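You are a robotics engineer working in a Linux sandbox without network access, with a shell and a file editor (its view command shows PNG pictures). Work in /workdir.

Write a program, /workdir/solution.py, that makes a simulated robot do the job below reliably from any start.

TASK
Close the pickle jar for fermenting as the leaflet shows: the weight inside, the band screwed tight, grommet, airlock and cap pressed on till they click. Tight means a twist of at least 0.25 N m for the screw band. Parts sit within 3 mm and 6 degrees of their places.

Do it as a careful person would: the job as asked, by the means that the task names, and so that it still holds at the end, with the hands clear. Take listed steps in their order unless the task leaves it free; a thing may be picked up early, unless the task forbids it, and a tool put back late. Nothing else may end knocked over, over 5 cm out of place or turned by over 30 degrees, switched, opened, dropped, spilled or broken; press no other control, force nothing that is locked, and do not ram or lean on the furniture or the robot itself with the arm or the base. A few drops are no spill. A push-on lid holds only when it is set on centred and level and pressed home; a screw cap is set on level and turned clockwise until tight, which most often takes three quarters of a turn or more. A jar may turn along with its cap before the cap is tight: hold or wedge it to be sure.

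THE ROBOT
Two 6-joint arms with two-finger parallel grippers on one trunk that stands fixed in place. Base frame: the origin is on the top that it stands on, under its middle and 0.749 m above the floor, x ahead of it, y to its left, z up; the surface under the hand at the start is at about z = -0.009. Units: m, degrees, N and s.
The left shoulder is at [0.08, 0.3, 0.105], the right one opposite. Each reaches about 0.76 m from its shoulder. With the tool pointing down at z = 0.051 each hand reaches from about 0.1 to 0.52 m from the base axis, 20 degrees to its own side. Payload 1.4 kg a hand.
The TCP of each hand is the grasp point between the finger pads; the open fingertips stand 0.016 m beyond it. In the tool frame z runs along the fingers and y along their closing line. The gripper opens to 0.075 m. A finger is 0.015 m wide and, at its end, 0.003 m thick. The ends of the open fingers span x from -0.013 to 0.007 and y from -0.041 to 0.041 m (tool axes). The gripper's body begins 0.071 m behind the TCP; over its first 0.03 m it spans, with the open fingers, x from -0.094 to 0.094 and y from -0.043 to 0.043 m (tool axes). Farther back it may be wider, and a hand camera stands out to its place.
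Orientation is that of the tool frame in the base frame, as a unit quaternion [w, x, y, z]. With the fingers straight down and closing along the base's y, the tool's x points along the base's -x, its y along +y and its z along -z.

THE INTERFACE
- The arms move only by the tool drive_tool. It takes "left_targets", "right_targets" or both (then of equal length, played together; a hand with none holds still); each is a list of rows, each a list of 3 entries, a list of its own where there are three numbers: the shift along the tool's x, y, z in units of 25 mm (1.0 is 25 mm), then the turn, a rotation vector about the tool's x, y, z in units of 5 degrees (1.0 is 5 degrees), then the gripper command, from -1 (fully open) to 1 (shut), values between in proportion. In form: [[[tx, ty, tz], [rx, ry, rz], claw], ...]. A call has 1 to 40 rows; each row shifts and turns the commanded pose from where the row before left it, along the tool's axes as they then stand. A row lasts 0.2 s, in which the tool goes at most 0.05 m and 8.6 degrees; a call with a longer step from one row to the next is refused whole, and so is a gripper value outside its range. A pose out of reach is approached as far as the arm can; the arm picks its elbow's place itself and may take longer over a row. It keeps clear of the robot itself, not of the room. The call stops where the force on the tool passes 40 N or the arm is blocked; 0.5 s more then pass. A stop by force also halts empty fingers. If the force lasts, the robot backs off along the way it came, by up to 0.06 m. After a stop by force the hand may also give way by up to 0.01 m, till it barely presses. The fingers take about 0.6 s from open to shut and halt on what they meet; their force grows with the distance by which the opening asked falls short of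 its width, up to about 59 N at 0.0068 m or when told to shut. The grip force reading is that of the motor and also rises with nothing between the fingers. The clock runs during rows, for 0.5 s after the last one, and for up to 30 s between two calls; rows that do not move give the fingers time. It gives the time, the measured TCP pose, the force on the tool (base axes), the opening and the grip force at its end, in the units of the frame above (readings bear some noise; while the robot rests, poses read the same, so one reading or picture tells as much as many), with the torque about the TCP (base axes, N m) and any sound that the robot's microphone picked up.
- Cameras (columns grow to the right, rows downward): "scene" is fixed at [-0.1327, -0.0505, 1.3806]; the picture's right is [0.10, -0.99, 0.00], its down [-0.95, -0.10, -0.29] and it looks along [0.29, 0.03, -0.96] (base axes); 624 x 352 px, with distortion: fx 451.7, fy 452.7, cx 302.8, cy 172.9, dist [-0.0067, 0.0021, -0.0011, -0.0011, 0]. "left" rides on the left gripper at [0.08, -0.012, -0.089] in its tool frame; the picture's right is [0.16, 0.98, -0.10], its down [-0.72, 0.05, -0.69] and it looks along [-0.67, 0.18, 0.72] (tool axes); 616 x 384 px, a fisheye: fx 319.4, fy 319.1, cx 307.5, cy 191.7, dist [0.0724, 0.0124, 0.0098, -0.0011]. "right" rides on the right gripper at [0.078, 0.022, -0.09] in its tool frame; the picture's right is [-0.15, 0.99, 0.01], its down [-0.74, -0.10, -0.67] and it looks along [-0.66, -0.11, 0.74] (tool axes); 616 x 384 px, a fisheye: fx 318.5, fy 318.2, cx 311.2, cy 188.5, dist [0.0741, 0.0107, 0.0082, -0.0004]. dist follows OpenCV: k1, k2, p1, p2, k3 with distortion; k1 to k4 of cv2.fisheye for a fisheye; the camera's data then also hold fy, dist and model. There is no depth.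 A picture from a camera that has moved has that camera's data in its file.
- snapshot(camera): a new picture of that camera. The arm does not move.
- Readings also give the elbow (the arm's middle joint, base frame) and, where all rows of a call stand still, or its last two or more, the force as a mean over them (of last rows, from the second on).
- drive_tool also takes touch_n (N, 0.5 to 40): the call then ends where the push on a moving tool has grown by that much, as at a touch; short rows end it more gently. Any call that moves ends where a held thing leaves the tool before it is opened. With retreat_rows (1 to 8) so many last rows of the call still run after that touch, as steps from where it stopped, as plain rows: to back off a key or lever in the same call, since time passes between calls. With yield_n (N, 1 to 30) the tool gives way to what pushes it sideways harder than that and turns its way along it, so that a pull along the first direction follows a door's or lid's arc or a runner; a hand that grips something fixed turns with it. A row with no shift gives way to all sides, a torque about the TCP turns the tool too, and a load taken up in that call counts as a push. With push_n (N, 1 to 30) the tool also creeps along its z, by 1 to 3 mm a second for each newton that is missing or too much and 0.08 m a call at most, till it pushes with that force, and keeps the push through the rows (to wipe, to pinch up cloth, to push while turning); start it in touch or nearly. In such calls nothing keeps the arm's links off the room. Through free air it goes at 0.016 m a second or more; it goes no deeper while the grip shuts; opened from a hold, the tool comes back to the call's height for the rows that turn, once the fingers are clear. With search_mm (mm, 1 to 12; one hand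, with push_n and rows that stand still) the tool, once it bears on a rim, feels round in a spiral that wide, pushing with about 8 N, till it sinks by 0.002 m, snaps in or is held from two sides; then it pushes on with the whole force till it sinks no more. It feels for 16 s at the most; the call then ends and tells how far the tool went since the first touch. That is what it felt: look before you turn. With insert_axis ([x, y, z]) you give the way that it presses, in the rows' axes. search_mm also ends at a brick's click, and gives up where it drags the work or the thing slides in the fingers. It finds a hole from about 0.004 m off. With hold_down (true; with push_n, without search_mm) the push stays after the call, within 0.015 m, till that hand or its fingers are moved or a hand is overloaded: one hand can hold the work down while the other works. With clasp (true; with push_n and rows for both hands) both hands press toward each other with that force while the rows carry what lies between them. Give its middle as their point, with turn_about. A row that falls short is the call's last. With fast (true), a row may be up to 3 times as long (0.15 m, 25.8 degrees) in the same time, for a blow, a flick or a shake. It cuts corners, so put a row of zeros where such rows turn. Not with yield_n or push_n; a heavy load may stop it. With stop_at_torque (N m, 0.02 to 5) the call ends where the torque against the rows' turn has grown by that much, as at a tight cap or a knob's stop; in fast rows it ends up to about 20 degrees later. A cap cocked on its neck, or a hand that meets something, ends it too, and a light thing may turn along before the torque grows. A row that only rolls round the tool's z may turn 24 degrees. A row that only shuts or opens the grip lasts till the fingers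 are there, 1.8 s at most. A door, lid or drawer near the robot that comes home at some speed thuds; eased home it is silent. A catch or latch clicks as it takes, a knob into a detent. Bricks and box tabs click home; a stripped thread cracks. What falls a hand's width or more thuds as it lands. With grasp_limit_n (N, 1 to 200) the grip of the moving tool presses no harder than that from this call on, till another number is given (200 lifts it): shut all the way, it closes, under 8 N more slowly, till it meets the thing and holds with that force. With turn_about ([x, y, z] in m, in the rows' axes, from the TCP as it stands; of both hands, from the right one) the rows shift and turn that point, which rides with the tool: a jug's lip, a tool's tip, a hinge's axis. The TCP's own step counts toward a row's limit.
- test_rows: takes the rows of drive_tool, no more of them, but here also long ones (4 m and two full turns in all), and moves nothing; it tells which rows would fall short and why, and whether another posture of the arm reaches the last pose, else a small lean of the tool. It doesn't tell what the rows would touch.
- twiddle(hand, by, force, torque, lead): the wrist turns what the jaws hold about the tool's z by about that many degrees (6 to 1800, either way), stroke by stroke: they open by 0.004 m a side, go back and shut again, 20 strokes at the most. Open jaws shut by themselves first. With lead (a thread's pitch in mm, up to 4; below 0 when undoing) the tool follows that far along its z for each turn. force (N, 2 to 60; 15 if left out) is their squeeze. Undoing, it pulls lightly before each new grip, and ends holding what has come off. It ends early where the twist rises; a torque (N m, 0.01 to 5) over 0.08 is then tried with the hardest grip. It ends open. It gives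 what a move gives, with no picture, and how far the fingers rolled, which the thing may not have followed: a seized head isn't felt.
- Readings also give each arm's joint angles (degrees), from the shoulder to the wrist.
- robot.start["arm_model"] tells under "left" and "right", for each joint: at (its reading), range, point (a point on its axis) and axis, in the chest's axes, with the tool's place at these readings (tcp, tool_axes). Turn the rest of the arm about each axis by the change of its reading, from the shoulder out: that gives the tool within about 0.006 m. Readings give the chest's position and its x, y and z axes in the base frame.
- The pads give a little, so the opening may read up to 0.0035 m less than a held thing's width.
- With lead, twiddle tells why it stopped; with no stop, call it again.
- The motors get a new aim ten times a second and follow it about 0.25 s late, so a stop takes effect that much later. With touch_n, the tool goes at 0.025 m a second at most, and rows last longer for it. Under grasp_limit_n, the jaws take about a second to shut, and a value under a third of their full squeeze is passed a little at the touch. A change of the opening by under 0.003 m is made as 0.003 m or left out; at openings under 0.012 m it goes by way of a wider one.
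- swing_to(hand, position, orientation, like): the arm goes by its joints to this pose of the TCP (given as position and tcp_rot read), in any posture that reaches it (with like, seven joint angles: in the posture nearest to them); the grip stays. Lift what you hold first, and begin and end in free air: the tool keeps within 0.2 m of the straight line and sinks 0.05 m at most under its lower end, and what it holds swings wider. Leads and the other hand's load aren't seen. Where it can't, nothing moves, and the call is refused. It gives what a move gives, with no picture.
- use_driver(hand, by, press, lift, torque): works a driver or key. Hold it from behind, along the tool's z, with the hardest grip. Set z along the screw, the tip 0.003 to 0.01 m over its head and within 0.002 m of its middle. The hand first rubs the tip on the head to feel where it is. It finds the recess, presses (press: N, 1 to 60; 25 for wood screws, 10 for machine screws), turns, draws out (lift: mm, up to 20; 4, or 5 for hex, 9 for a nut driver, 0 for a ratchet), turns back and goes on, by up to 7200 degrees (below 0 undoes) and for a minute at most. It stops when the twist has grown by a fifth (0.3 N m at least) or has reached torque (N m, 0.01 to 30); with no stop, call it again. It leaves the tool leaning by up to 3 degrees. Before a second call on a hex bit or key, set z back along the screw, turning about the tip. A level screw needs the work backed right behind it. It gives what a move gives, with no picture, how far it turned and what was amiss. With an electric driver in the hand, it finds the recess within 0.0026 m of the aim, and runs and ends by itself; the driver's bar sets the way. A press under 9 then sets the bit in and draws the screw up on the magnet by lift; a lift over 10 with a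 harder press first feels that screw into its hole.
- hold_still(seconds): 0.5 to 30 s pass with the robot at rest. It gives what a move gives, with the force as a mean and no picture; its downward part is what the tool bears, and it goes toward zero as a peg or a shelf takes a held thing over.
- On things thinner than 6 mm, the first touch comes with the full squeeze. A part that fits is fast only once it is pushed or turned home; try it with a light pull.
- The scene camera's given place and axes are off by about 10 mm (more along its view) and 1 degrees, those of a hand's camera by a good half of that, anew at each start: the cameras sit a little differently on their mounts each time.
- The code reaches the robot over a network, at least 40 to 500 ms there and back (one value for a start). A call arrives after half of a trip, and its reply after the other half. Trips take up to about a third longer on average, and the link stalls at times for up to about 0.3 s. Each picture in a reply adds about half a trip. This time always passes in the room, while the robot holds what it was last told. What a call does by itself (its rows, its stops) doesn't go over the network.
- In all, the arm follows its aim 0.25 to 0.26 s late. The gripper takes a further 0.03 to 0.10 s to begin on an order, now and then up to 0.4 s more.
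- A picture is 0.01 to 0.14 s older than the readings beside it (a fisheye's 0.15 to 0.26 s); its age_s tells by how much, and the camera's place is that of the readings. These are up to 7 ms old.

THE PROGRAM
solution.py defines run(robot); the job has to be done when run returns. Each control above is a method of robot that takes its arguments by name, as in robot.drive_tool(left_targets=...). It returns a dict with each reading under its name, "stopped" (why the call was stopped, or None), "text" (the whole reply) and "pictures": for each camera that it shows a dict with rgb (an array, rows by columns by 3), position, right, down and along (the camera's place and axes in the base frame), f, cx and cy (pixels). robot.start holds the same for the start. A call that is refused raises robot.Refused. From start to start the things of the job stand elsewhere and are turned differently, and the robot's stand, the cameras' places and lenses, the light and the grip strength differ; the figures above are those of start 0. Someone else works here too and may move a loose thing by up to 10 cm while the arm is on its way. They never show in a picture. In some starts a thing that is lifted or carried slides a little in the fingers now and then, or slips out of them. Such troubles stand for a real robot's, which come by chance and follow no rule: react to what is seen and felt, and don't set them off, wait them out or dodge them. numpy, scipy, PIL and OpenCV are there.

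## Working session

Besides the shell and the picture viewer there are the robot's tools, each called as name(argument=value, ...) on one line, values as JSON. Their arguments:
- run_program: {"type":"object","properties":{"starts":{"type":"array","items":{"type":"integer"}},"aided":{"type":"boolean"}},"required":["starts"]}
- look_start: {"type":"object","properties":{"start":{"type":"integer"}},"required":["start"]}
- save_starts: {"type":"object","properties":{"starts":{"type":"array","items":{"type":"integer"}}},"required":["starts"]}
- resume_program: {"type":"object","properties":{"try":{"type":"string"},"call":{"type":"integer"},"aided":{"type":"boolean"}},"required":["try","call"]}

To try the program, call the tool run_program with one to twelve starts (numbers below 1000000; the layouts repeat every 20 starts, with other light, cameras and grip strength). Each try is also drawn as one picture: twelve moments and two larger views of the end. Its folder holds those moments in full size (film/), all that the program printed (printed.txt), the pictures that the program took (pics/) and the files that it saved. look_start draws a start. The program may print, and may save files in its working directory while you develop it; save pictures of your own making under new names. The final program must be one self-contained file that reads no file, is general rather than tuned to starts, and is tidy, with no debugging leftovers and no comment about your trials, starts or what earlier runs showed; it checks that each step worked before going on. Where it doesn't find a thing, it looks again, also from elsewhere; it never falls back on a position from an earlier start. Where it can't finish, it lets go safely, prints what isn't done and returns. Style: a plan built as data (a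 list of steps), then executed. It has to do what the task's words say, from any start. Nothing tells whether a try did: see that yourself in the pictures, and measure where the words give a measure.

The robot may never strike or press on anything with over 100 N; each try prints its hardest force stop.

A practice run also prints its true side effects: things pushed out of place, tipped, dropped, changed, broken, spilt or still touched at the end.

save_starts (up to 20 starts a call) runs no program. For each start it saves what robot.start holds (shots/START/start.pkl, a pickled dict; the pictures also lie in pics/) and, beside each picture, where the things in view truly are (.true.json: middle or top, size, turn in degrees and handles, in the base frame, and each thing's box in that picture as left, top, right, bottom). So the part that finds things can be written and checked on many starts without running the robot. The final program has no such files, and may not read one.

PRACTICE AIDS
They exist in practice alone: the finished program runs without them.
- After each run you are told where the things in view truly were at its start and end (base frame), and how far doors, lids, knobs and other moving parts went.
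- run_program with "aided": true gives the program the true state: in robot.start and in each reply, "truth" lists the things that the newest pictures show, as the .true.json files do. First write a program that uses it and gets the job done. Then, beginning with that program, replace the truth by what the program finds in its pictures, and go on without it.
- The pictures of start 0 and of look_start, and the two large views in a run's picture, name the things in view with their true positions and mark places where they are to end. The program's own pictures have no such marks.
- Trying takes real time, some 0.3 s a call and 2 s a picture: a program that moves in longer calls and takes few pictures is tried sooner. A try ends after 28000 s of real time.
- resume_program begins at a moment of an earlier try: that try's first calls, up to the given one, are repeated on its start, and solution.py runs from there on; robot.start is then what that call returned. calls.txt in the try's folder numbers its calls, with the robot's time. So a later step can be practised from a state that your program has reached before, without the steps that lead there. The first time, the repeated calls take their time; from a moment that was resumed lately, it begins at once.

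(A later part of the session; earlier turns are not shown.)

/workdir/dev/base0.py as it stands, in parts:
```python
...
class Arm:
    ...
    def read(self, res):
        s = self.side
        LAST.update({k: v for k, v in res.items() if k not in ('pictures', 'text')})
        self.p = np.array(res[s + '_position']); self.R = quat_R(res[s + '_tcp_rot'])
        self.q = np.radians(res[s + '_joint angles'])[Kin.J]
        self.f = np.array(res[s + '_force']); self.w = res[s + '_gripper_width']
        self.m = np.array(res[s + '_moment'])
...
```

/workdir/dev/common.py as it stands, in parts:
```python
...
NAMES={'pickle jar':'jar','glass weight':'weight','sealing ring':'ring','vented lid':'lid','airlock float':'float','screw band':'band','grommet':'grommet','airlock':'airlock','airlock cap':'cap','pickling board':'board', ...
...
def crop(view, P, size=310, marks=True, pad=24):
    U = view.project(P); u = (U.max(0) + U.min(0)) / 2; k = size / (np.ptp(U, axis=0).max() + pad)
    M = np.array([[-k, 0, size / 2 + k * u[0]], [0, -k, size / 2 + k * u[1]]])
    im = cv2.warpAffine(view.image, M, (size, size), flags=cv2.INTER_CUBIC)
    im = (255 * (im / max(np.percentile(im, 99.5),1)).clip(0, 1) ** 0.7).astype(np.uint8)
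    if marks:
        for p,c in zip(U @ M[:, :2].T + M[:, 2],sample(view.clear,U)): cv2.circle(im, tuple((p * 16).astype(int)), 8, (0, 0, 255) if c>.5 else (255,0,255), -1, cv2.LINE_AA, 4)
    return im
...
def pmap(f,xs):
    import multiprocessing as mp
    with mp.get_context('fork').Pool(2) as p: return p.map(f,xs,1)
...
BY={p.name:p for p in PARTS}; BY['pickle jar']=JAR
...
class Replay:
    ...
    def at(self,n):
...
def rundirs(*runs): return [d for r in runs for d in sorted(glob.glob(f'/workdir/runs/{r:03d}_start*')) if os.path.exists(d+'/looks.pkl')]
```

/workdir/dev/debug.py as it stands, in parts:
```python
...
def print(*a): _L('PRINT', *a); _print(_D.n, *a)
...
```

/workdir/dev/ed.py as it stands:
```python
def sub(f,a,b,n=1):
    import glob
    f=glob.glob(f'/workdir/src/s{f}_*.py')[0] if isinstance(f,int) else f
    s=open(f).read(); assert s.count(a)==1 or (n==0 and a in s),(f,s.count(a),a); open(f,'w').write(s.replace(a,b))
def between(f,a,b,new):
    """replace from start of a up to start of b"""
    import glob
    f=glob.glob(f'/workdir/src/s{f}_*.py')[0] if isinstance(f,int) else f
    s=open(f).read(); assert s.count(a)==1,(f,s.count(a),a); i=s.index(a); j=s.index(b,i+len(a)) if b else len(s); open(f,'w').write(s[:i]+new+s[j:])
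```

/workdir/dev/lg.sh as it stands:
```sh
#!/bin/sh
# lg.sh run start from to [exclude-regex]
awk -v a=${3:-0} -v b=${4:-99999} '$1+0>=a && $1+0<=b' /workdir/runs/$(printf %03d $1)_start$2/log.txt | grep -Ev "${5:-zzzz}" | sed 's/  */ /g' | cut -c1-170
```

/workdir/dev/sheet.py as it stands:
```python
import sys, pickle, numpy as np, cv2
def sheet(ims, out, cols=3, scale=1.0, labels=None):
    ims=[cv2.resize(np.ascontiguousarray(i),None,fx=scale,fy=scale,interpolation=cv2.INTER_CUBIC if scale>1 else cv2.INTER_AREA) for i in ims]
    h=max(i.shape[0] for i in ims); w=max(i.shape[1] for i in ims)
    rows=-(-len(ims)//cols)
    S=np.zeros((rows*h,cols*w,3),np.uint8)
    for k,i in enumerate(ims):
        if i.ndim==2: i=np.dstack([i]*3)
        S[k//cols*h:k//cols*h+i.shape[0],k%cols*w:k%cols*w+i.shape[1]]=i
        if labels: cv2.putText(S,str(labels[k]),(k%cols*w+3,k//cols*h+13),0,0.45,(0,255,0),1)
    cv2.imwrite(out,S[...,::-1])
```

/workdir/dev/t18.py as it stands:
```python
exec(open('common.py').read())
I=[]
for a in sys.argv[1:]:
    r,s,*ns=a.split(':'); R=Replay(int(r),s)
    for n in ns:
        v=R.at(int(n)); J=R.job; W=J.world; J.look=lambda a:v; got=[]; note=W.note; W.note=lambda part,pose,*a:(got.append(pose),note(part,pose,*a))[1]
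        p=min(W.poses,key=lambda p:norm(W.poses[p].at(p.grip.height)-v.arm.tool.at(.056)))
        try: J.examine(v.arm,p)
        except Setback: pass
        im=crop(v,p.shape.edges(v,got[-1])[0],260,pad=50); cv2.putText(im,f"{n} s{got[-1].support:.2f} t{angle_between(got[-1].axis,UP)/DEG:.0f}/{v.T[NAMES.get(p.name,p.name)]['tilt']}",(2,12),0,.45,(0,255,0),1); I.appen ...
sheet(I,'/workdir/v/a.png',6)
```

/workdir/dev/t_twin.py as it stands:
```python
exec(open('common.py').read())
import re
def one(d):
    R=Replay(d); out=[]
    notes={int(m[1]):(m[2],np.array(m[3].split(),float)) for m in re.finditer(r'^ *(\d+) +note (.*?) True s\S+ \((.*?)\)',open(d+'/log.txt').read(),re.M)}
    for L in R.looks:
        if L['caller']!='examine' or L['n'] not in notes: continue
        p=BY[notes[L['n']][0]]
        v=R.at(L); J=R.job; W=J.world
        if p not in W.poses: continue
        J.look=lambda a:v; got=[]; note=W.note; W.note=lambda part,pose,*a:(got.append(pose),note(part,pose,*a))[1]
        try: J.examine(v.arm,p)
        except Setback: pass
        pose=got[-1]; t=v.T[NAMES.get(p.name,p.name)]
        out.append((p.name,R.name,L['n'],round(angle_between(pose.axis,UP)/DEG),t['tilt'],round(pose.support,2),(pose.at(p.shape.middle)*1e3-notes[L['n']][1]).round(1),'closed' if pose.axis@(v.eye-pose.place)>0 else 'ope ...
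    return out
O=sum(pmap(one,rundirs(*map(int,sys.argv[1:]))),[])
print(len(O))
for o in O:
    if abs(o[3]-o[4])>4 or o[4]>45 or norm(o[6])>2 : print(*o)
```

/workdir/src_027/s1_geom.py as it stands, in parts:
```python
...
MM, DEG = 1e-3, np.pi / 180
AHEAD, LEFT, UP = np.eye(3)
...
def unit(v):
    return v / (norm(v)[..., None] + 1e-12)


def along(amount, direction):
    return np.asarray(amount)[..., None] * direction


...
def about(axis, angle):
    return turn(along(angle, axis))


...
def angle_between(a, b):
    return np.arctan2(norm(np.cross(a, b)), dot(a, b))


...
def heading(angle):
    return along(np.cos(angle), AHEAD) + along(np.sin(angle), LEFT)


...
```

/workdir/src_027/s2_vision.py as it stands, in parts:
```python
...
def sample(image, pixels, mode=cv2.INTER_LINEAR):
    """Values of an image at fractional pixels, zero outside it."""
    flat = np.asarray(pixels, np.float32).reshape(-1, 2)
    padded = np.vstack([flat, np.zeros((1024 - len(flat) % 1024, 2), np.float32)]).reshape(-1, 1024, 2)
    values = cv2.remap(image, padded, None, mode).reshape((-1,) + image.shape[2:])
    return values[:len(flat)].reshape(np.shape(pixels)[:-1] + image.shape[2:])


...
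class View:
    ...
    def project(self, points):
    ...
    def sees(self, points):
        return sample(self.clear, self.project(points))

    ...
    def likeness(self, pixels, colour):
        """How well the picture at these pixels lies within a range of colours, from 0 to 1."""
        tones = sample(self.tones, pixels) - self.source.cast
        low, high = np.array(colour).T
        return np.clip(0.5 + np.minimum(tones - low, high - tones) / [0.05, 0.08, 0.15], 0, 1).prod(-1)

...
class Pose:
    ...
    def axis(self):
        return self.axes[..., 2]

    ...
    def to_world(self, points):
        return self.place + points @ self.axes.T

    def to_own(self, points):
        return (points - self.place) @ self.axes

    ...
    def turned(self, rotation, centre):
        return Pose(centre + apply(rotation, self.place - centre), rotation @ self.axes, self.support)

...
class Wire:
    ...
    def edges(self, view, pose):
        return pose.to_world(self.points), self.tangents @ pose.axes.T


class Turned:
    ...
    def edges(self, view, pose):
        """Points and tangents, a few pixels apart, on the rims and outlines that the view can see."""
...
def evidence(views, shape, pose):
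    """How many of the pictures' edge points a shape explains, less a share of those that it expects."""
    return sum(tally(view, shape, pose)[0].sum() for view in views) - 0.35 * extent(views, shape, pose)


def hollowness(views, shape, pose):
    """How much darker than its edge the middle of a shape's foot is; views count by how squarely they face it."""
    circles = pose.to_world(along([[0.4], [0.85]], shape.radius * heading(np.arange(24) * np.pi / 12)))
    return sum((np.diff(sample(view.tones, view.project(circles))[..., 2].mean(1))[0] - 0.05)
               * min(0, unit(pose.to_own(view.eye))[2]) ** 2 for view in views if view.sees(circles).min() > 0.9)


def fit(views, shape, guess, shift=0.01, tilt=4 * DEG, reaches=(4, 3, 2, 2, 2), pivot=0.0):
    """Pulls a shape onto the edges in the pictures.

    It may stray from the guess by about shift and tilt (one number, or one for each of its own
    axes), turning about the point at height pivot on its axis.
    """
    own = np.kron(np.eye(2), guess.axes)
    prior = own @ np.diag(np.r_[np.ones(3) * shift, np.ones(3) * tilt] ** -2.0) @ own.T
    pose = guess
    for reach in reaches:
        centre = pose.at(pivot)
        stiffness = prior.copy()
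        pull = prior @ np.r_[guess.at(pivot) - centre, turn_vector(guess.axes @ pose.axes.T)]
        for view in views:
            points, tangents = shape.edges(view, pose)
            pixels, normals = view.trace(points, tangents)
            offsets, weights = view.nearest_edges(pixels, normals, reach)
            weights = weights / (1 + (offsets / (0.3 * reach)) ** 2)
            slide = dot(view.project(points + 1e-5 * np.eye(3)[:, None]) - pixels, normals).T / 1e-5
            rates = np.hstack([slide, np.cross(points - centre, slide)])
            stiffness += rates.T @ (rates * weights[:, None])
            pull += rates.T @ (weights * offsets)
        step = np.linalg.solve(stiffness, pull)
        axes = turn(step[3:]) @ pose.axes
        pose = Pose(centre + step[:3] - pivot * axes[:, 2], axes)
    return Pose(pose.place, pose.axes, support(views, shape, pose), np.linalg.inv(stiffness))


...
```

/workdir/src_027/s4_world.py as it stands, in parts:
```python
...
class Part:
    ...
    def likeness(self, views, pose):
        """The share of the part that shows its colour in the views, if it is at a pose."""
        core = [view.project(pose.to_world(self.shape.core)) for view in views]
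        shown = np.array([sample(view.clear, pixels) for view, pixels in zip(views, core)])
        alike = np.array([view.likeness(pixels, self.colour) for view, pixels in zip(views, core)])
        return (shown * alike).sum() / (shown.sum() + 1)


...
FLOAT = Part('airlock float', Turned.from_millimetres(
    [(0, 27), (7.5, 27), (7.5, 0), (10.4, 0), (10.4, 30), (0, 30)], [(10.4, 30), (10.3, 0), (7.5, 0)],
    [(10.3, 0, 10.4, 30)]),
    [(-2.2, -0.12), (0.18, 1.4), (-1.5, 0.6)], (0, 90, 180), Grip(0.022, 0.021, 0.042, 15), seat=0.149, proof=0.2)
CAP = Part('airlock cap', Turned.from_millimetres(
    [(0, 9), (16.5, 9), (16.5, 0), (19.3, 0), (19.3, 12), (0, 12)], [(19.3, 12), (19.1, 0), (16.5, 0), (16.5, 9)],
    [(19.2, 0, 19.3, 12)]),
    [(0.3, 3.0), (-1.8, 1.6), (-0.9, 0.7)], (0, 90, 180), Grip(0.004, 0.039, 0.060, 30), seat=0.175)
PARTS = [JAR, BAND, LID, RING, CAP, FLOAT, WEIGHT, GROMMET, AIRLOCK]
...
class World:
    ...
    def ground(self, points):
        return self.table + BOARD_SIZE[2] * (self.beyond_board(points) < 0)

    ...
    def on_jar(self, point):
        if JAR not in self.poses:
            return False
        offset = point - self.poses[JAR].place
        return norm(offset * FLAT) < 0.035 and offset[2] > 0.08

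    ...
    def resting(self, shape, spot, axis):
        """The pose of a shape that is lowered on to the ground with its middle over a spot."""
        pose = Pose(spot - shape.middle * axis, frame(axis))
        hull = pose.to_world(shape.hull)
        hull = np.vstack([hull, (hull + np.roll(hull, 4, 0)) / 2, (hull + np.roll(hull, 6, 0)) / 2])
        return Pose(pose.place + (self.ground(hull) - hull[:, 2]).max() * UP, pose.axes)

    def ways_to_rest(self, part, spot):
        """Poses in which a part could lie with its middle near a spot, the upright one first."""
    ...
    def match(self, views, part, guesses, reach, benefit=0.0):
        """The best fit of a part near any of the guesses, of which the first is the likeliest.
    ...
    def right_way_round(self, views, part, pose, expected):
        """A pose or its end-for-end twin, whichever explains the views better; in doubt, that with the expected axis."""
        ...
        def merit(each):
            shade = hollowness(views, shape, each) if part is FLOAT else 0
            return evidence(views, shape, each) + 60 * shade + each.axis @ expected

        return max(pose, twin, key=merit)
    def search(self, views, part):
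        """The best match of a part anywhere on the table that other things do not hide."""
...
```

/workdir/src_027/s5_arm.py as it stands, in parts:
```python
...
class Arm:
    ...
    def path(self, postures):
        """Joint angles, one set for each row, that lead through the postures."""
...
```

```bash
cd /workdir/dev && ./lg.sh 27 117 225 330 '^ *[0-9]+ +[lr] n[0-9]|blend|lower \(|grip |watch|twist' | cut -c1-200 | head -70; python t18.py 27:117:278
```

```text
 227 note vented lid True s0.60 (230 105 14) t0.2 T(233 106 12) t0
 227 weigh 8.4 -> (230.4 105.6 8.9)
 237 LOWERED -1.1 
 237 weigh 7.8 -> (230.6 106.1 7.8)
 243 sight check_hold ['r'] r27 s0.60 d(-0.0 -0.8 0.3) ax(0.1 -0.1) sd(0.4 0.9 1.4)
 243 hold vented lid (1.5 -0.2 0.6) ax(-10.3 0.2)
 244 ! drive_tool {'stopped': 'stopped in row 14 (right hand): the held thing left the tool; the commanded pose is now the measured one', 'heard': 'thud'}
 244 PRINT Setback: the vented lid slipped out of the fingers.
 244 recover
 244 present
 244 find
 250 note vented lid False s0.19 (181 -63 -2) t179.4 T(232 107 41) t0
 264 note vented lid False s0.12 (181 -63 -2) t179.5 T(232 107 41) t0
 276 take
 278 note vented lid True s0.55 (182 -63 -7) t1.2 T(232 107 41) t0
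 278 weigh -6.6 -> (180.4 -63.5 -9.3)
 290 sight check_hold ['r'] r27 s0.58 d(0.5 0.4 -1.1) ax(-1.1 -0.7) sd(1.2 0.3 1.2)
 290 hold vented lid (0.6 0.3 0.1) ax(-24.0 -0.4)
 292 sight check_hold ['r'] r27 s0.44 d(1.4 1.3 -1.9) ax(-0.2 -0.3) sd(0.8 0.9 1.2)
 292 hold vented lid (0.7 0.1 0.8) ax(-23.6 -0.2)
 292 sight sight_seat ['r'] r27 s0.63 d(-1.8 3.9 -0.3) ax(-0.2 -0.2) sd(0.7 0.9 1.4)
 292 SEAT vented lid own mid(3.9 -4.9 31.5) t0.3 T(6 -4 34) t179
 297 sight check_hold ['r'] r27 s0.47 d(1.1 1.2 -0.9) ax(0.3 0.2) sd(0.8 0.9 1.2)
 297 hold vented lid (0.5 0.0 1.0) ax(-23.5 -0.1)
 297 sight sight_seat ['r'] r27 s0.49 d(0.4 0.3 -0.4) ax(-0.0 -0.1) sd(0.7 0.9 1.3)
 297 SEAT vented lid own mid(-0.1 -0.1 14.4) t0.3 T(2 1 17) t178
 298 sight sight_gap ['l'] r27 s0.44 d(0.4 -4.9 0.6) ax(-0.0 -0.0) sd(2.4 2.8 1.7)
 298 sight sight_gap ['l'] r27 s0.32 d(1.9 0.8 -3.3) ax(0.3 -0.0) sd(2.5 2.9 1.6)
 298 SEAT vented lid side mid(2.1 1.1 10.7) t0.3 T(2 1 17) t178
 302 sight check_hold ['r'] r27 s0.45 d(0.7 1.2 -1.0) ax(-0.4 0.2) sd(0.8 0.9 1.2)
 302 hold vented lid (0.3 0.2 1.3) ax(-23.6 -0.2)
 302 sight sight_seat ['r'] r27 s0.49 d(1.9 2.0 -0.7) ax(-0.1 -0.0) sd(0.8 0.9 1.3)
 302 SEAT vented lid own mid(-2.4 -1.6 14.4) t0.4 T(-1 -1 17) t178
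 303 sight sight_gap ['l'] r27 s0.42 d(1.3 -3.6 0.4) ax(-0.0 -0.0) sd(2.4 2.8 1.7)
 303 sight sight_gap ['l'] r27 s0.31 d(-0.3 -0.3 -1.3) ax(-0.4 0.6) sd(2.5 2.9 1.6)
 303 SEAT vented lid side mid(-0.8 0.1 12.4) t0.4 T(-1 -1 17) t178
 303 PRESENTED vented lid r p24 me(-0.7 0.2 12.5) T(-1 -1 17) t178
 315 LOWERED -1.1 T(-1 0 6) t180
 316 sight check_hold ['r'] r27 s0.44 d(0.4 0.2 0.4) ax(0.1 0.4) sd(0.8 0.9 1.2)
 316 hold vented lid (0.5 0.1 2.1) ax(-24.0 0.1)
 316 let_go
 320 inspect
 322 sight views_of_top ['r'] r27 s0.50 d(0.6 0.7 0.4) ax(-0.1 -0.2) sd(0.8 1.1 1.6)
 322 sight inspect ['r'] r27 s0.55 d(0.9 0.9 -0.9) ax(-0.2 -0.9) sd(0.8 1.2 1.7)
 322 like 0.45
 324 sight views_of_top ['l'] r27 s0.39 d(1.3 -2.8 -1.9) ax(-0.1 0.1) sd(2.2 2.6 1.6)
 324 sight inspect ['l'] r27 s0.44 d(0.6 -0.9 -0.5) ax(-0.2 0.8) sd(2.4 2.8 1.7)
 324 like 0.56
 324 INSPECT vented lid True me(-0.2 -0.1 0.4) t0.6 T(0 0 6) t180
 324 === screw the band tight t=730.8
 324 present
 324 take
 327 note screw band True s0.42 (367 142 18) t179.6 T(366 144 18) t180
 327 rearrange
 327 take
 329 note screw band True s0.44 (369 139 19) t179.7 T(366 144 18) t180
```

View /workdir/v/a.png

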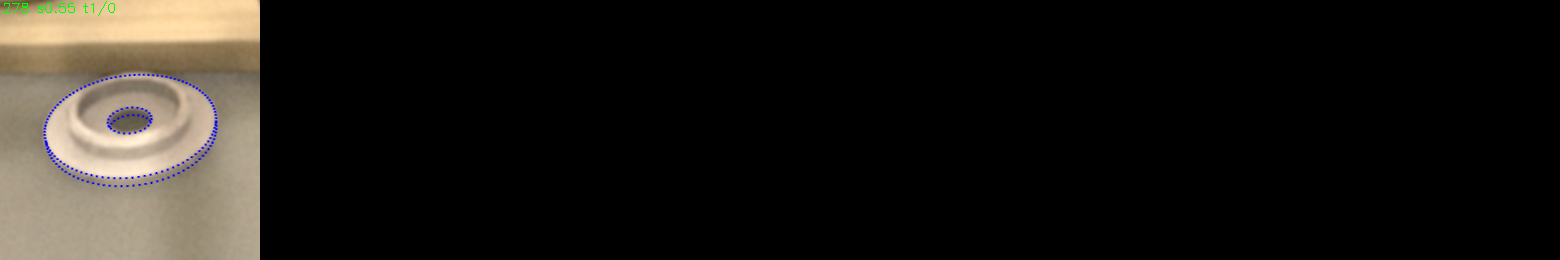

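```bash
cd /workdir/dev && cat > t_tw2.py <<'E'
exec(open('common.py').read())
import re
if os.path.exists('alt.py'): exec(open('alt.py').read())
def one(d):
    R=Replay(d); out=[]
    notes={int(m[1]):m[2] for m in re.finditer(r'^ *(\d+) +note (.*?) (True|False) s\S+ \((.*?)\)',open(d+'/log.txt').read(),re.M)}
    for L in R.looks:
        if L['caller'] not in('examine','confirm') or L['n'] not in notes: continue
        p=BY[notes[L['n']]]
        if p.name not in WHICH: continue
        v=R.at(L); J=R.job; W=J.world
        if p not in W.poses: continue
        known=W.poses.pop(p)
        pose=W.match([v],p,W.ways_to_rest(p,known.at(p.shape.middle))+[known],0.014,0.7)
        if pose.support<p.proof or W.on_jar(pose.place): continue
        shape=p.shape
        twin = pose.turned(about(pose.axes[:, 0], np.pi), pose.at(shape.walls[0, :, 1].mean()))
        twin = fit([v], shape, twin, 3 * MM, 3 * DEG, (3, 2, 2), shape.middle)
        a,b=sorted((pose,twin),key=lambda q:-q.axis[2])
        t=v.T[NAMES.get(p.name,p.name)]
        low=lambda q:((q.to_world(shape.hull)[:,2]-W.ground(q.to_world(shape.hull))).min()*1e3).round(1)
        out.append((p.name,R.name,L['n'],'T',t['tilt'],'t',round(angle_between(a.axis,UP)/DEG),'up',round(evidence([v],shape,a),1),'down',round(evidence([v],shape,b),1),'diff',round(evidence([v],shape,a)-evidence([v],shape,b),1),'h',low(a),low(b),'like',round(p.likeness([v],a),2)))
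    return out
WHICH=[p.name for p in PARTS if sys.argv[1] in p.name]
O=sum(pmap(one,rundirs(*map(int,sys.argv[2:]))),[])
O.sort(key=lambda o:o[12])
print(len(O))
for o in O[:22]+O[-3:]: print(*o)
print('like',np.sort([o[-1] for o in O])[:10])
E
rm -f alt.py; time python t_tw2.py lid 20 22 24 27
```

```text
80
vented lid 027:99 241 T 180 t 1 up 23.4 down 45.2 diff -21.8 h -4.4 -0.2 like 0.1
vented lid 027:99 257 T 180 t 0 up 29.0 down 47.7 diff -18.7 h -4.9 0.2 like 0.06
vented lid 027:99 202 T 180 t 0 up 27.4 down 42.5 diff -15.1 h -5.2 0.1 like 0.1
vented lid 027:117 264 T 0 t 0 up 39.6 down 51.3 diff -11.7 h -4.9 -0.3 like 0.12
vented lid 027:117 250 T 0 t 0 up 38.2 down 48.9 diff -10.7 h -5.0 -0.5 like 0.21
vented lid 027:99 259 T 180 t 0 up 6.5 down 16.6 diff -10.2 h -3.7 1.5 like 0.18
vented lid 027:117 278 T 0 t 1 up 31.2 down 35.0 diff -3.7 h -5.3 -0.1 like 0.36
vented lid 020:53 173 T 14 t 17 up 20.1 down 7.0 diff 13.1 h 3.4 10.5 like 0.78
vented lid 024:86 142 T 0 t 0 up 58.9 down 39.2 diff 19.6 h -0.3 5.8 like 0.91
vented lid 022:77 206 T 0 t 0 up 67.9 down 44.5 diff 23.5 h -0.3 5.7 like 0.91
vented lid 020:47 160 T 0 t 1 up 53.0 down 29.3 diff 23.7 h 1.8 7.7 like 0.9
vented lid 020:53 157 T 0 t 0 up 63.4 down 37.5 diff 25.9 h 0.2 6.4 like 0.94
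vented lid 020:45 162 T 0 t 2 up 46.2 down 20.1 diff 26.1 h -1.8 5.9 like 0.95
vented lid 024:93 240 T 0 t 0 up 64.5 down 38.2 diff 26.2 h 3.5 9.6 like 0.88
vented lid 022:42 141 T 0 t 1 up 50.1 down 20.8 diff 29.3 h 0.4 6.6 like 0.95
vented lid 024:90 156 T 0 t 1 up 53.4 down 23.2 diff 30.1 h 0.2 6.3 like 0.95
vented lid 027:88 241 T 0 t 1 up 70.4 down 39.5 diff 30.8 h 0.8 7.1 like 0.8
vented lid 027:117 227 T 0 t 0 up 44.2 down 12.9 diff 31.3 h 1.0 6.5 like 0.8
vented lid 022:79 206 T 0 t 0 up 52.6 down 21.2 diff 31.4 h 0.3 6.3 like 0.61
vented lid 022:74 306 T 0 t 0 up 58.2 down 26.5 diff 31.7 h 0.5 6.8 like 0.97
vented lid 024:94 167 T 0 t 1 up 54.1 down 21.9 diff 32.2 h 0.8 6.0 like 0.96
vented lid 020:50 276 T 0 t 1 up 42.7 down 10.3 diff 32.4 h 0.4 6.7 like 0.96
vented lid 027:98 239 T 0 t 0 up 65.0 down 13.8 diff 51.2 h 0.7 6.1 like 0.92
vented lid 024:85 158 T 29 t 28 up 53.4 down 1.7 diff 51.7 h -0.5 1.2 like 0.93
vented lid 027:99 59 T 0 t 0 up 66.6 down 13.5 diff 53.1 h 2.8 8.6 like 0.98
like [0.06 0.1  0.1  0.12 0.18 0.21 0.36 0.37 0.57 0.57]
real	0m27.194s
user	0m44.524s
sys	0m4.104s
```

```bash
cd /workdir/dev && cat > t23.py <<'E'
exec(open('common.py').read())
I=[]
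for a in sys.argv[2:]:
    r,s,*ns=a.split(':'); R=Replay(int(r),s)
    for n in ns:
        v=R.at(int(n)); J=R.job; W=J.world; p=[q for q in PARTS if sys.argv[1] in q.name][0]
        known=W.poses.pop(p)
        pose=W.right_way_round([v],p,W.match([v],p,W.ways_to_rest(p,known.at(p.shape.middle))+[known],0.014,0.7),0*UP)
        t=sample(v.tones,v.project(pose.to_world(p.shape.core)))-v.source.cast
        print(r,s,n,np.percentile(t,[10,50,90],axis=0).T.round(2).tolist(),v.source.cast)
        im=crop(v,p.shape.edges(v,pose)[0],260,marks=False,pad=50); cv2.putText(im,f"{n} s{pose.support:.2f} t{angle_between(pose.axis,UP)/DEG:.0f}",(2,12),0,.45,(0,255,0),1); I.append(im)
sheet(I,'/workdir/v/a.png',6)
E
python t23.py lid 27:99:59:202:241:257:259 27:117:227:250:264:278 27:88:241 22:79:206; grep -n "def balance_colours" -A22 ../src/s3_calib.py
```

```text
27 99 59 [[-0.09, -0.08, -0.05], [0.08, 0.1, 0.11], [0.18, 0.26, 0.28]] [ 0.15 -0.29  5.05]
27 99 202 [[-0.04, -0.02, -0.0], [-0.02, 0.02, 0.05], [-0.75, -0.45, -0.15]] [ 0.15 -0.29  5.05]
27 99 241 [[-0.04, -0.02, 0.01], [-0.02, 0.02, 0.05], [-0.76, -0.45, -0.18]] [ 0.15 -0.29  5.05]
27 99 257 [[-0.04, -0.02, -0.0], [-0.03, 0.01, 0.04], [-0.8, -0.46, -0.18]] [ 0.15 -0.29  5.05]
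27 99 259 [[-0.05, -0.03, -0.0], [-0.0, 0.04, 0.06], [-0.95, -0.45, -0.08]] [ 0.15 -0.29  5.05]
27 117 227 [[-0.01, 0.01, 0.03], [0.06, 0.09, 0.1], [-0.18, -0.04, 0.06]] [ 0.14 -0.28  5.02]
27 117 250 [[-0.01, 0.01, 0.03], [0.07, 0.09, 0.11], [-0.76, -0.36, -0.09]] [ 0.14 -0.28  5.02]
27 117 264 [[-0.01, 0.01, 0.03], [0.06, 0.09, 0.12], [-0.87, -0.38, -0.13]] [ 0.14 -0.28  5.02]
27 117 278 [[-0.02, -0.0, 0.02], [0.08, 0.1, 0.12], [-0.7, -0.27, 0.05]] [ 0.14 -0.28  5.02]
27 88 241 [[-0.02, 0.0, 0.01], [-0.07, -0.05, 0.02], [0.01, 0.06, 0.27]] [ 0.12 -0.21  5.05]
22 79 206 [[0.01, 0.02, 0.02], [-0.09, -0.06, -0.03], [-0.18, -0.06, 0.04]] [ 0.07 -0.22  4.9 ]
193:def balance_colours(views, board):
194-    """Takes the tone midway between board and table as each camera's neutral."""
195-    spots = grid(spread(0.30, 0.01), spread(0.19, 0.01), [0])
196-    beyond = box_distance(spots[:, :2], BOARD_SIZE[:2] / 2)
197-    patches = [board.to_world(spots[beyond < -0.01]), board.to_world(spots[beyond > 0.015] - BOARD_SIZE * UP)]
198-    for source in {view.source for view in views}:
199-        tones = [np.vstack([sample(view.tones, view.project(patch[view.sees(patch) > 0.9]))
200-                            for view in views if view.source is source]) for patch in patches]
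201-        source.cast = np.mean([np.median(tone, 0) for tone in tones if len(tone)], 0)
```

View /workdir/v/a.png

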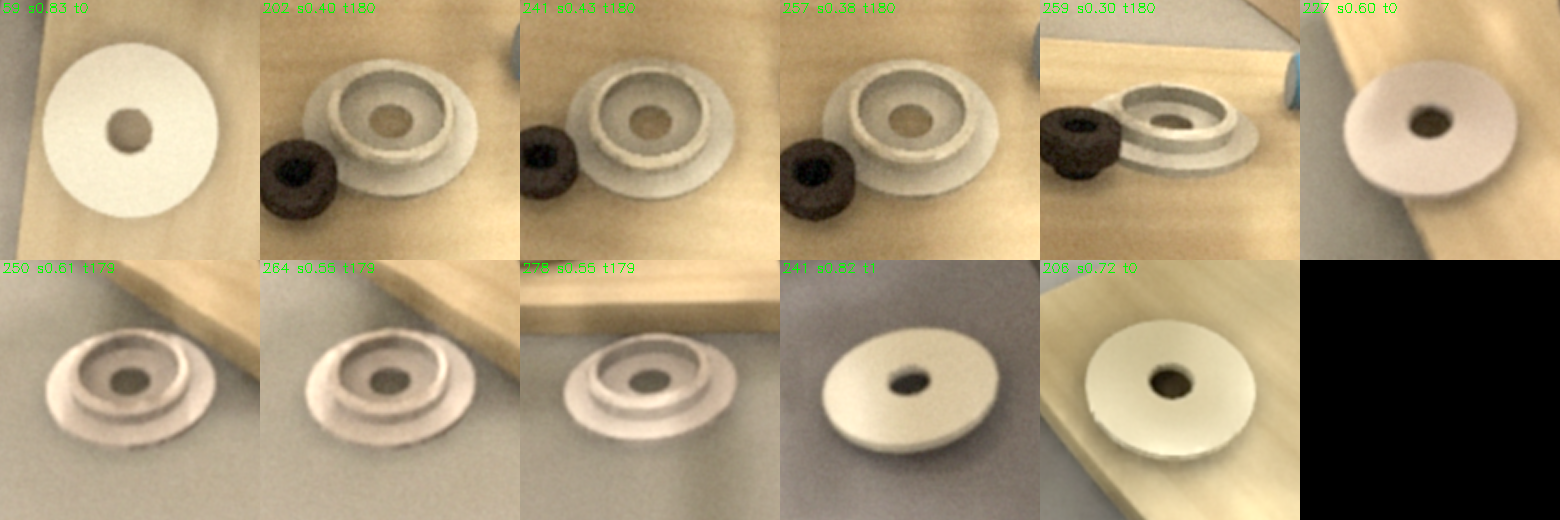

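```bash
cd /workdir/dev && cat ed.py; for p in ring cap band; do python t_tw2.py $p 20 22 24 27 | awk 'NR<=14 || /^like/'; done
```

```text
def sub(f,a,b,n=1):
    import glob
    f=glob.glob(f'/workdir/src/s{f}_*.py')[0] if isinstance(f,int) else f
    s=open(f).read(); assert s.count(a)==1 or (n==0 and a in s),(f,s.count(a),a); open(f,'w').write(s.replace(a,b))
def between(f,a,b,new):
    """replace from start of a up to start of b"""
    import glob
    f=glob.glob(f'/workdir/src/s{f}_*.py')[0] if isinstance(f,int) else f
    s=open(f).read(); assert s.count(a)==1,(f,s.count(a),a); i=s.index(a); j=s.index(b,i+len(a)) if b else len(s); open(f,'w').write(s[:i]+new+s[j:])
56
sealing ring 024:91 137 T 0 t 0 up 92.0 down 52.1 diff 39.9 h -1.0 3.6 like 0.5
sealing ring 024:85 112 T 0 t 1 up 74.7 down 31.9 diff 42.8 h -0.0 5.0 like 0.97
sealing ring 027:117 190 T 25 t 25 up 72.7 down 29.8 diff 42.9 h -1.6 1.4 like 0.97
sealing ring 022:74 129 T 0 t 1 up 86.3 down 42.4 diff 43.9 h 0.5 4.4 like 0.97
sealing ring 020:31 98 T 0 t 0 up 96.2 down 49.7 diff 46.5 h -1.4 3.7 like 0.85
sealing ring 020:45 100 T 0 t 0 up 79.9 down 32.0 diff 47.8 h 1.1 5.3 like 0.86
sealing ring 022:43 100 T 0 t 0 up 73.0 down 24.6 diff 48.3 h 0.2 5.6 like 0.94
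sealing ring 020:43 89 T 0 t 0 up 72.6 down 24.2 diff 48.4 h 0.7 6.0 like 0.95
sealing ring 022:61 69 T 0 t 0 up 74.3 down 25.2 diff 49.1 h 0.1 5.5 like 0.81
sealing ring 020:50 121 T 0 t 1 up 83.9 down 34.6 diff 49.2 h 0.2 5.6 like 0.62
sealing ring 024:94 100 T 0 t 1 up 87.6 down 36.5 diff 51.1 h 0.0 5.0 like 0.18
sealing ring 020:47 91 T 0 t 1 up 70.9 down 19.7 diff 51.2 h -0.9 4.0 like 0.45
sealing ring 024:87 114 T 0 t 1 up 84.3 down 32.0 diff 52.4 h -0.2 5.2 like 0.83
like [0.18 0.4  0.41 0.45 0.47 0.5  0.62 0.67 0.7  0.7 ]
60
airlock cap 020:43 721 T 180 t 1 up 29.6 down 38.9 diff -9.3 h -0.2 -1.1 like 0.89
airlock cap 027:98 544 T 0 t 0 up 25.9 down 24.3 diff 1.6 h 2.5 2.1 like 0.98
airlock cap 027:98 577 T 180 t 1 up 29.0 down 26.6 diff 2.4 h 2.2 1.7 like 0.72
airlock cap 027:81 579 T 0 t 1 up 32.9 down 23.9 diff 9.0 h 0.3 0.2 like 0.98
airlock cap 027:98 609 T 0 t 1 up 28.1 down 18.6 diff 9.5 h 0.1 0.0 like 0.98
airlock cap 020:44 442 T 0 t 1 up 31.5 down 18.3 diff 13.2 h -0.4 -0.4 like 0.98
airlock cap 022:61 532 T 0 t 1 up 33.5 down 17.8 diff 15.7 h 1.7 0.3 like 0.98
airlock cap 022:72 491 T 0 t 2 up 34.5 down 18.7 diff 15.8 h -1.7 -2.7 like 0.98
airlock cap 024:82 593 T 0 t 2 up 30.1 down 13.8 diff 16.3 h -0.3 -0.5 like 0.98
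airlock cap 020:34 478 T 0 t 2 up 40.8 down 24.5 diff 16.4 h -0.6 -1.5 like 0.98
airlock cap 020:50 577 T 0 t 1 up 19.4 down 2.7 diff 16.7 h -0.3 0.1 like 0.87
airlock cap 022:42 479 T 0 t 2 up 37.2 down 20.5 diff 16.7 h -0.9 -1.3 like 0.98
airlock cap 022:75 628 T 0 t 1 up 34.1 down 17.4 diff 16.7 h -0.5 -2.8 like 0.98
like [0.72 0.84 0.84 0.85 0.85 0.85 0.86 0.87 0.89 0.9 ]
66
screw band 022:75 259 T 180 t 3 up 52.1 down 137.2 diff -85.1 h -0.3 -1.5 like 0.75
screw band 027:117 327 T 180 t 2 up 0.2 down 71.8 diff -71.6 h -1.5 -0.4 like 0.9
screw band 027:117 329 T 180 t 1 up 17.8 down 41.8 diff -24.0 h -0.1 0.8 like 0.98
screw band 022:75 269 T 180 t 0 up 10.9 down 30.9 diff -20.0 h 2.6 2.6 like 0.95
screw band 027:115 273 T 0 t 0 up 64.9 down 42.9 diff 22.1 h 1.9 1.9 like 0.87
screw band 024:87 219 T 0 t 0 up 49.7 down 6.4 diff 43.3 h -0.3 -0.6 like 0.95
screw band 024:82 194 T 26 t 27 up 54.3 down 7.9 diff 46.4 h 2.0 2.6 like 0.96
screw band 027:102 188 T 26 t 26 up 72.0 down 20.7 diff 51.3 h 2.3 2.9 like 0.97
screw band 020:45 212 T 0 t 0 up 58.6 down 2.8 diff 55.8 h -0.0 -0.5 like 0.96
screw band 020:47 207 T 0 t 1 up 50.4 down -8.7 diff 59.1 h -0.4 -0.7 like 0.94
screw band 024:85 227 T 0 t 0 up 48.5 down -11.3 diff 59.7 h -1.6 -1.9 like 0.94
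screw band 022:43 194 T 0 t 0 up 48.7 down -11.1 diff 59.9 h -0.3 -0.2 like 0.97
screw band 024:94 215 T 0 t 1 up 56.5 down -4.0 diff 60.5 h -1.7 -2.4 like 0.97
like [0.51 0.57 0.64 0.65 0.75 0.76 0.8  0.81 0.82 0.83]
```

```bash
cd /workdir/dev && python t23.py cap 20:43:721 27:98:544:577:609 27:81:579 20:44:442 20:50:577; grep -n "airlock cap" ../runs/02[0247]_start*/log.txt | grep -E "note.* t1[0-9][0-9]$" | cut -c1-150 | head -20; ./lg.sh 27 98 540 660 '^ *[0-9]+ +[lr] n[0-9]|sight |blend|lower \(|grip |hold |watch|twist' | cut -c1-160 | head -60
```

```text
20 43 721 [[0.92, 1.11, 1.43], [-0.23, -0.03, 0.09], [-0.73, -0.32, -0.23]] [ 0.1  -0.24  4.89]
27 98 544 [[0.41, 0.45, 0.82], [-0.27, -0.04, -0.03], [-0.54, 0.2, 0.27]] [ 0.1  -0.22  4.97]
27 98 577 [[0.69, 1.11, 1.34], [-0.29, -0.2, -0.08], [-0.99, -0.77, -0.14]] [ 0.1  -0.22  4.97]
27 98 609 [[0.55, 0.58, 0.84], [-0.27, -0.09, -0.07], [-0.49, -0.16, -0.13]] [ 0.1  -0.22  4.97]
27 81 579 [[0.89, 0.99, 1.07], [0.06, 0.17, 0.2], [-0.59, -0.23, -0.07]] [ 0.16 -0.08  5.04]
20 44 442 [[1.01, 1.28, 1.33], [0.06, 0.24, 0.26], [-0.31, 0.28, 0.31]] [ 0.05 -0.19  4.9 ]
20 50 577 [[0.74, 0.99, 1.03], [-0.36, -0.33, -0.13], [-0.64, -0.37, -0.17]] [ 0.21 -0.14  5.25]
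../runs/020_start43/log.txt:1143: 715    note airlock cap False s0.22 (241 90 174) t29.4 T(201 -59 17) t180
../runs/020_start43/log.txt:1148: 718    note airlock cap True s0.63 (193 -59 20) t1.0 T(201 -59 17) t180
../runs/020_start43/log.txt:1154: 721    note airlock cap True s0.70 (193 -62 17) t1.0 T(201 -59 17) t180
../runs/027_start98/log.txt:881: 574    note airlock cap True s0.80 (397 -215 6) t177.4 T(395 -213 4) t180
../runs/027_start98/log.txt:891: 577     note airlock cap True s0.73 (391 -209 7) t178.4 T(395 -213 4) t180
 541 like 0.22
 541 like 0.18
 541 INSPECT airlock float True me(-1.5 2.3 19.6) t1.2 T(1 1 -0) t0
 541 === press the cap on the airlock t=1023.4
 541 present
 541 take
 541 rearrange
 541 take
 544 note airlock cap True s0.67 (355 -169 22) t179.2 T(353 -171 19) t0
 556 set_down
 568 LOWERED -11.1 T(401 -153 110) t124
 568 let_go
 571 take
 574 note airlock cap True s0.80 (397 -215 6) t177.4 T(395 -213 4) t180
 574 rearrange
 574 take
 577 note airlock cap True s0.73 (391 -209 7) t178.4 T(395 -213 4) t180
 589 set_down
 600 LOWERED -7.7 T(401 -154 115) t55
 600 let_go
 603 take
 606 note airlock cap True s0.84 (401 -173 20) t1.8 T(399 -172 19) t0
 606 weigh 13.9 -> (400.7 -173.4 13.9)
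 609 note airlock cap True s0.68 (402 -169 20) t1.4 T(399 -172 19) t0
 609 weigh 13.9 -> (402.0 -168.9 14.2)
 618 LOWERED 1.9 
 618 weigh 16.1 -> (400.1 -169.4 16.0)
 627 SEAT airlock cap own mid(-3.9 -1.2 26.8) t0.8 T(-3 0 26) t1
 632 SEAT airlock cap own mid(-1.6 1.2 15.9) t0.4 T(-1 1 15) t0
 637 SEAT airlock cap own mid(1.3 -1.2 14.0) t0.4 T(2 -1 14) t0
 637 PRESENTED airlock cap r p35 me(0.5 -1.0 15.1) T(2 -1 14) t0
 653 LOWERED 2.4 T(2 3 4) t21
 654 PRINT Setback: the airlock cap has tipped in the fingers.
 654 recover
 655 present
 655 set_down
```

View /workdir/v/a.png

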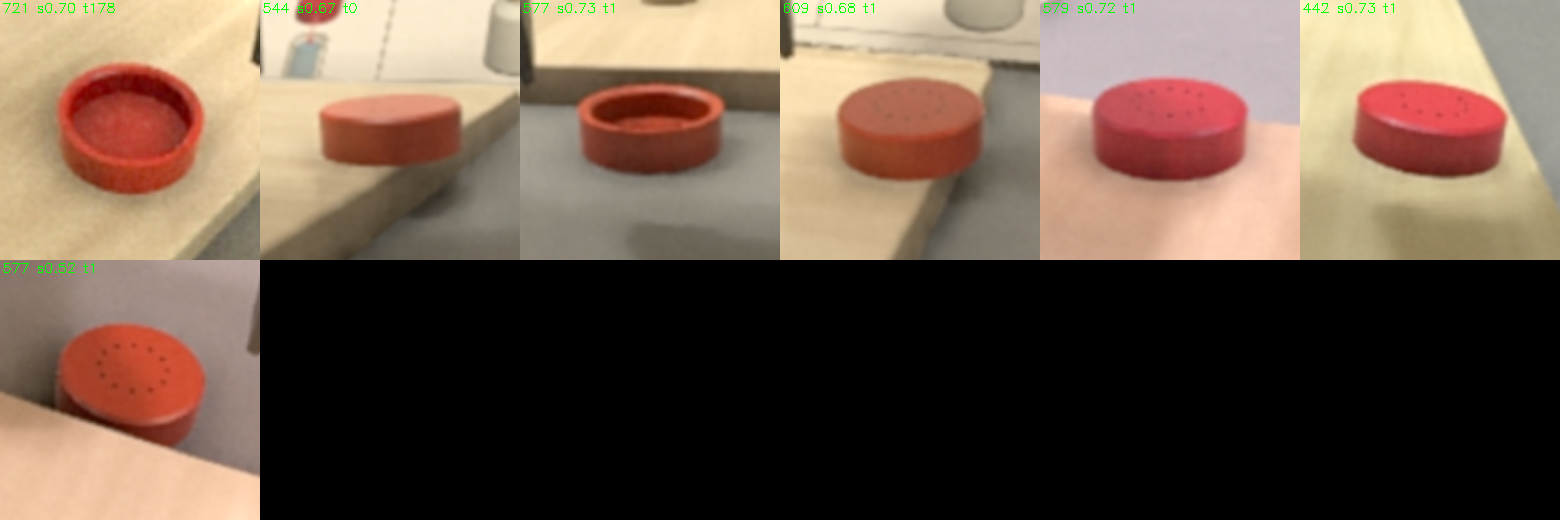

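```bash
cd /workdir/dev && cat > t24.py <<'E'
exec(open('common.py').read())
import re
def one(d):
    R=Replay(d); out=[]
    notes={int(m[1]):m[2] for m in re.finditer(r'^ *(\d+) +note (.*?) (True|False) s\S+ \((.*?)\)',open(d+'/log.txt').read(),re.M)}
    for L in R.looks:
        if L['caller'] not in('examine','confirm') or L['n'] not in notes: continue
        p=BY[notes[L['n']]]
        if p not in (CAP,FLOAT): continue
        v=R.at(L); J=R.job; W=J.world
        if p not in W.poses: continue
        known=W.poses.pop(p)
        pose=W.match([v],p,W.ways_to_rest(p,known.at(p.shape.middle))+[known],0.014,0.7)
        if pose.support<p.proof or W.on_jar(pose.place): continue
        shape=p.shape
        twin = pose.turned(about(pose.axes[:, 0], np.pi), pose.at(shape.walls[0, :, 1].mean()))
        twin = fit([v], shape, twin, 3 * MM, 3 * DEG, (3, 2, 2), shape.middle)
        a,b=sorted((pose,twin),key=lambda q:q.to_own(v.eye)[2])
        t=v.T[NAMES.get(p.name,p.name)]
        circles = a.to_world(along([[0.3],[0.5],[0.7], [0.85]], shape.radius * heading(np.arange(24) * np.pi / 12)))
        s=sample(v.tones, v.project(circles))[..., 2]
        out.append((p.name,R.name,L['n'],'T',t['tilt'],'cos',round(-unit(a.to_own(v.eye))[2],2),'open-closed',round(evidence([v],shape,a)-evidence([v],shape,b),1),'holl',round(60*hollowness([v],shape,a),1),'std',round(float(s.std()),3),'std3',round(float(s[:3].std()),3)))
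    return out
O=sum(pmap(one,rundirs(*map(int,sys.argv[1:]))),[])
for name in ('airlock cap','airlock float'):
    P=sorted([o for o in O if o[0]==name],key=lambda o:-o[12]); print(len(P))
    for o in P[:9 if 'cap' in name else 26]: print(*o)
E
python t24.py 18 20 22 24 27
```

```text
64
airlock cap 027:98 577 T 180 cos 0.34 open-closed -2.4 holl 4.7 std 0.362 std3 0.303
airlock cap 020:43 721 T 180 cos 0.72 open-closed 9.3 holl 1.8 std 0.24 std3 0.257
airlock cap 022:75 634 T 0 cos 0.82 open-closed -24.8 holl -0.8 std 0.161 std3 0.161
airlock cap 027:102 494 T 0 cos 0.65 open-closed -17.1 holl -1.0 std 0.143 std3 0.138
airlock cap 020:50 577 T 0 cos 0.68 open-closed -16.7 holl -0.5 std 0.129 std3 0.12
airlock cap 020:35 449 T 0 cos 0.69 open-closed -20.5 holl -0.8 std 0.12 std3 0.108
airlock cap 027:115 602 T 0 cos 0.64 open-closed -19.4 holl -0.8 std 0.119 std3 0.107
airlock cap 022:75 630 T 0 cos 0.64 open-closed -18.9 holl 0.1 std 0.116 std3 0.105
airlock cap 024:95 517 T 0 cos 0.67 open-closed -24.0 holl -0.8 std 0.116 std3 0.101
97
airlock float 020:42 509 T 89 cos 0.95 open-closed 0.0 holl 44.0 std 0.516 std3 0.493
airlock float 020:42 517 T 89 cos 0.94 open-closed -7.4 holl 42.7 std 0.456 std3 0.418
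airlock float 020:42 489 T 89 cos 0.94 open-closed 4.2 holl 41.3 std 0.454 std3 0.436
airlock float 020:42 523 T 89 cos 0.96 open-closed 2.0 holl 36.6 std 0.422 std3 0.399
airlock float 020:42 547 T 89 cos 0.77 open-closed 4.7 holl 21.4 std 0.415 std3 0.412
airlock float 022:44 483 T 90 cos 0.64 open-closed 5.4 holl 13.7 std 0.414 std3 0.416
airlock float 020:42 545 T 89 cos 0.65 open-closed -0.5 holl 18.1 std 0.398 std3 0.367
airlock float 022:44 522 T 89 cos 0.91 open-closed 3.3 holl 35.4 std 0.388 std3 0.319
airlock float 022:44 470 T 90 cos 0.59 open-closed 5.6 holl 13.0 std 0.384 std3 0.358
airlock float 022:44 548 T 89 cos 0.91 open-closed 3.1 holl 34.9 std 0.384 std3 0.322
airlock float 022:44 574 T 89 cos 0.92 open-closed 3.2 holl 31.6 std 0.384 std3 0.318
airlock float 022:44 542 T 89 cos 0.92 open-closed 2.9 holl 32.9 std 0.37 std3 0.31
airlock float 022:44 561 T 89 cos 0.91 open-closed 3.9 holl 30.8 std 0.368 std3 0.3
airlock float 024:84 420 T 89 cos 0.47 open-closed 2.1 holl 8.1 std 0.365 std3 0.305
airlock float 022:44 535 T 89 cos 0.91 open-closed 4.5 holl 30.9 std 0.364 std3 0.297
airlock float 022:44 529 T 89 cos 0.91 open-closed 4.9 holl 32.7 std 0.361 std3 0.284
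airlock float 022:44 516 T 89 cos 0.92 open-closed 3.4 holl 29.6 std 0.358 std3 0.292
airlock float 022:44 568 T 89 cos 0.92 open-closed 4.1 holl 32.2 std 0.357 std3 0.29
airlock float 022:44 555 T 89 cos 0.92 open-closed 4.4 holl 28.9 std 0.354 std3 0.304
airlock float 020:44 403 T 90 cos 0.76 open-closed 4.5 holl 20.5 std 0.346 std3 0.262
airlock float 020:42 507 T 89 cos 0.5 open-closed 0.9 holl 8.5 std 0.342 std3 0.324
airlock float 020:44 401 T 90 cos 0.34 open-closed -0.5 holl 2.4 std 0.289 std3 0.287
airlock float 024:84 422 T 89 cos 0.24 open-closed -2.1 holl 1.6 std 0.288 std3 0.239
airlock float 020:42 465 T 89 cos 0.25 open-closed -2.4 holl 0.4 std 0.172 std3 0.182
airlock float 020:50 536 T 0 cos 0.7 open-closed -6.8 holl -1.8 std 0.153 std3 0.14
airlock float 027:81 476 T 90 cos 0.92 open-closed -8.9 holl -4.2 std 0.14 std3 0.081
```

```bash
cd /workdir/dev && cat > e.py <<'E'
from ed import *
between(2,'def hollowness(','def fit(','''def hollowness(views, shape, pose):
    """How much more unevenly lit than a plain face a shape's foot is; views count by how squarely they face it."""
    circles = pose.to_world(along([[0.3], [0.5], [0.7], [0.85]], shape.radius * heading(np.arange(24) * np.pi / 12)))
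    return sum((sample(view.tones, view.project(circles))[..., 2].std() - 0.17) * max(0, -unit(pose.to_own(view.eye))[2])
               for view in views if view.sees(circles).min() > 0.9)


''')
sub(4,'''        """The share of the part that shows its colour in the views, if it is at a pose."""
''','''        """The share of the part that shows its colour in the views, if it is at a pose. Undersides may be darker."""
        colour = self.colour - np.outer(UP, [0.6, 0]) * (pose.axis[2] < -0.5)
''')
sub(4,'view.likeness(pixels, self.colour)','view.likeness(pixels, colour)')
sub(4,'''            shade = hollowness(views, shape, each) if part is FLOAT else 0
            return evidence(views, shape, each) + 60 * shade + each.axis @ expected
''','''            shade = hollowness(views, shape, each) if part in (FLOAT, CAP) else 0
            hover = abs(self.resting(shape, each.at(shape.middle), each.axis).place - each.place)[2]
            return evidence(views, shape, each) + 120 * shade - 50 * shape.radius * hover / MM + each.axis @ expected
''')
E
python e.py; cat t_srv.py; time python t_twin.py 20 22 24 27 | awk '{d=$(NF>0?1:1)} 1' | cut -c1-110 | python -c "
import sys,re
for l in sys.stdin:
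    m=re.search(r':\d+ \d+ (\d+) (\d+)',l)
    if not m or abs(int(m[1])-int(m[2]))>6 or 'lid' in l or 'cap' in l: print(l,end='')"
```

```text
exec(open('common.py').read())
def truth_frame(W,T):
    tb=T['board']; return W.board.carrying(upright(np.zeros(3)).seen_from(Pose(foot(tb)+.015*UP,about(UP,tb['yaw']*DEG))))
def f(d):
    R=Replay(d); l=next((l for l in R.looks if l['world']),None); t0=time.time()
    if not l: return
    V=[]
    for x in R.looks:
        if x['world']: break
        x=dict(x,scene=l['scene'],arms={s:dict(a,errors=l['arms'][s]['errors'],cast=l['arms'][s]['cast']) for s,a in x['arms'].items()})
        V.append(R.at(x))
    V=V[-11:]; T=V[-1].T; R.at(l); W=R.job.world; G=truth_frame(W,T); W.poses={}; out=[]
    for v in V: anchor(v,W.board)
    for p in PARTS:
        t=T[NAMES.get(p.name,p.name)]; q=W.search(V,p); ok=W.note(p,q); e=norm((q.at(p.shape.middle)-G.to_world(np.array(t['centre'])))*FLAT)*1e3; tl=angle_between(q.axis,UP)/DEG
        out.append(f"{p.name.split()[-1][:2]}{q.support:.2f}".replace('0.','.')+(f"(e{e:.0f} t{tl:.0f}/{t['tilt']})" if e>5 or abs(tl-t['tilt'])>8 else '')+('' if ok else '!!'))
    print(R.name,*out,f'{time.time()-t0:.0f}s',flush=True)
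if __name__=='__main__': pmap(f,[d for a in sys.argv[1:] for d in ([rundir(*map(int,a.split(':')))] if ':' in a else rundirs(int(a)))])
674
airlock cap 020:43 721 178 180 0.7 [ 0.7 -0.1 -0.4] open
vented lid 020:53 177 6 14 0.62 [ 0.3 -0.2 -2.1] closed
glass weight 022:61 65 141 0 0.07 [75.9 38.4 -1. ] open
airlock cap 022:75 622 2 0 0.45 [-14.1 -30.7 -31.2] closed
airlock cap 022:75 626 1 0 0.44 [-10.1 -21.6 -19.7] closed
airlock cap 022:75 628 1 0 0.68 [-1.4  0.9  2.3] closed
airlock cap 022:75 630 2 0 0.46 [ -7.2 -16.7 -15. ] closed
airlock cap 022:75 632 3 0 0.76 [ 0.4 -1.  -2.1] closed
glass weight 024:90 29 6 24 0.57 [ 0.7 -0.3 -1.8] closed
vented lid 027:117 278 179 0 0.55 [ 0.5 -0.   5.2] open
airlock cap 027:81 55 18 0 0.6 [-0.5 -0.4  0.5] closed
airlock cap 027:98 80 17 0 0.68 [-0.  -0.3 -0.2] closed
airlock cap 027:98 84 17 0 0.66 [-0.4 -0.2  0.2] closed
airlock cap 027:98 574 177 180 0.8 [ 0.2 -0.1 -0.5] open
airlock cap 027:98 577 178 180 0.73 [-0.4  0.2  0.2] open
vented lid 027:99 202 180 180 0.36 [ 0.5  0.3 -0.1] open
vented lid 027:99 257 180 180 0.38 [-0.1 -0.4 -0.1] open
vented lid 027:99 259 180 180 0.33 [ 1.8 -1.2 -0.5] open
real	3m10.529s
user	6m1.047s
sys	0m7.162s
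```

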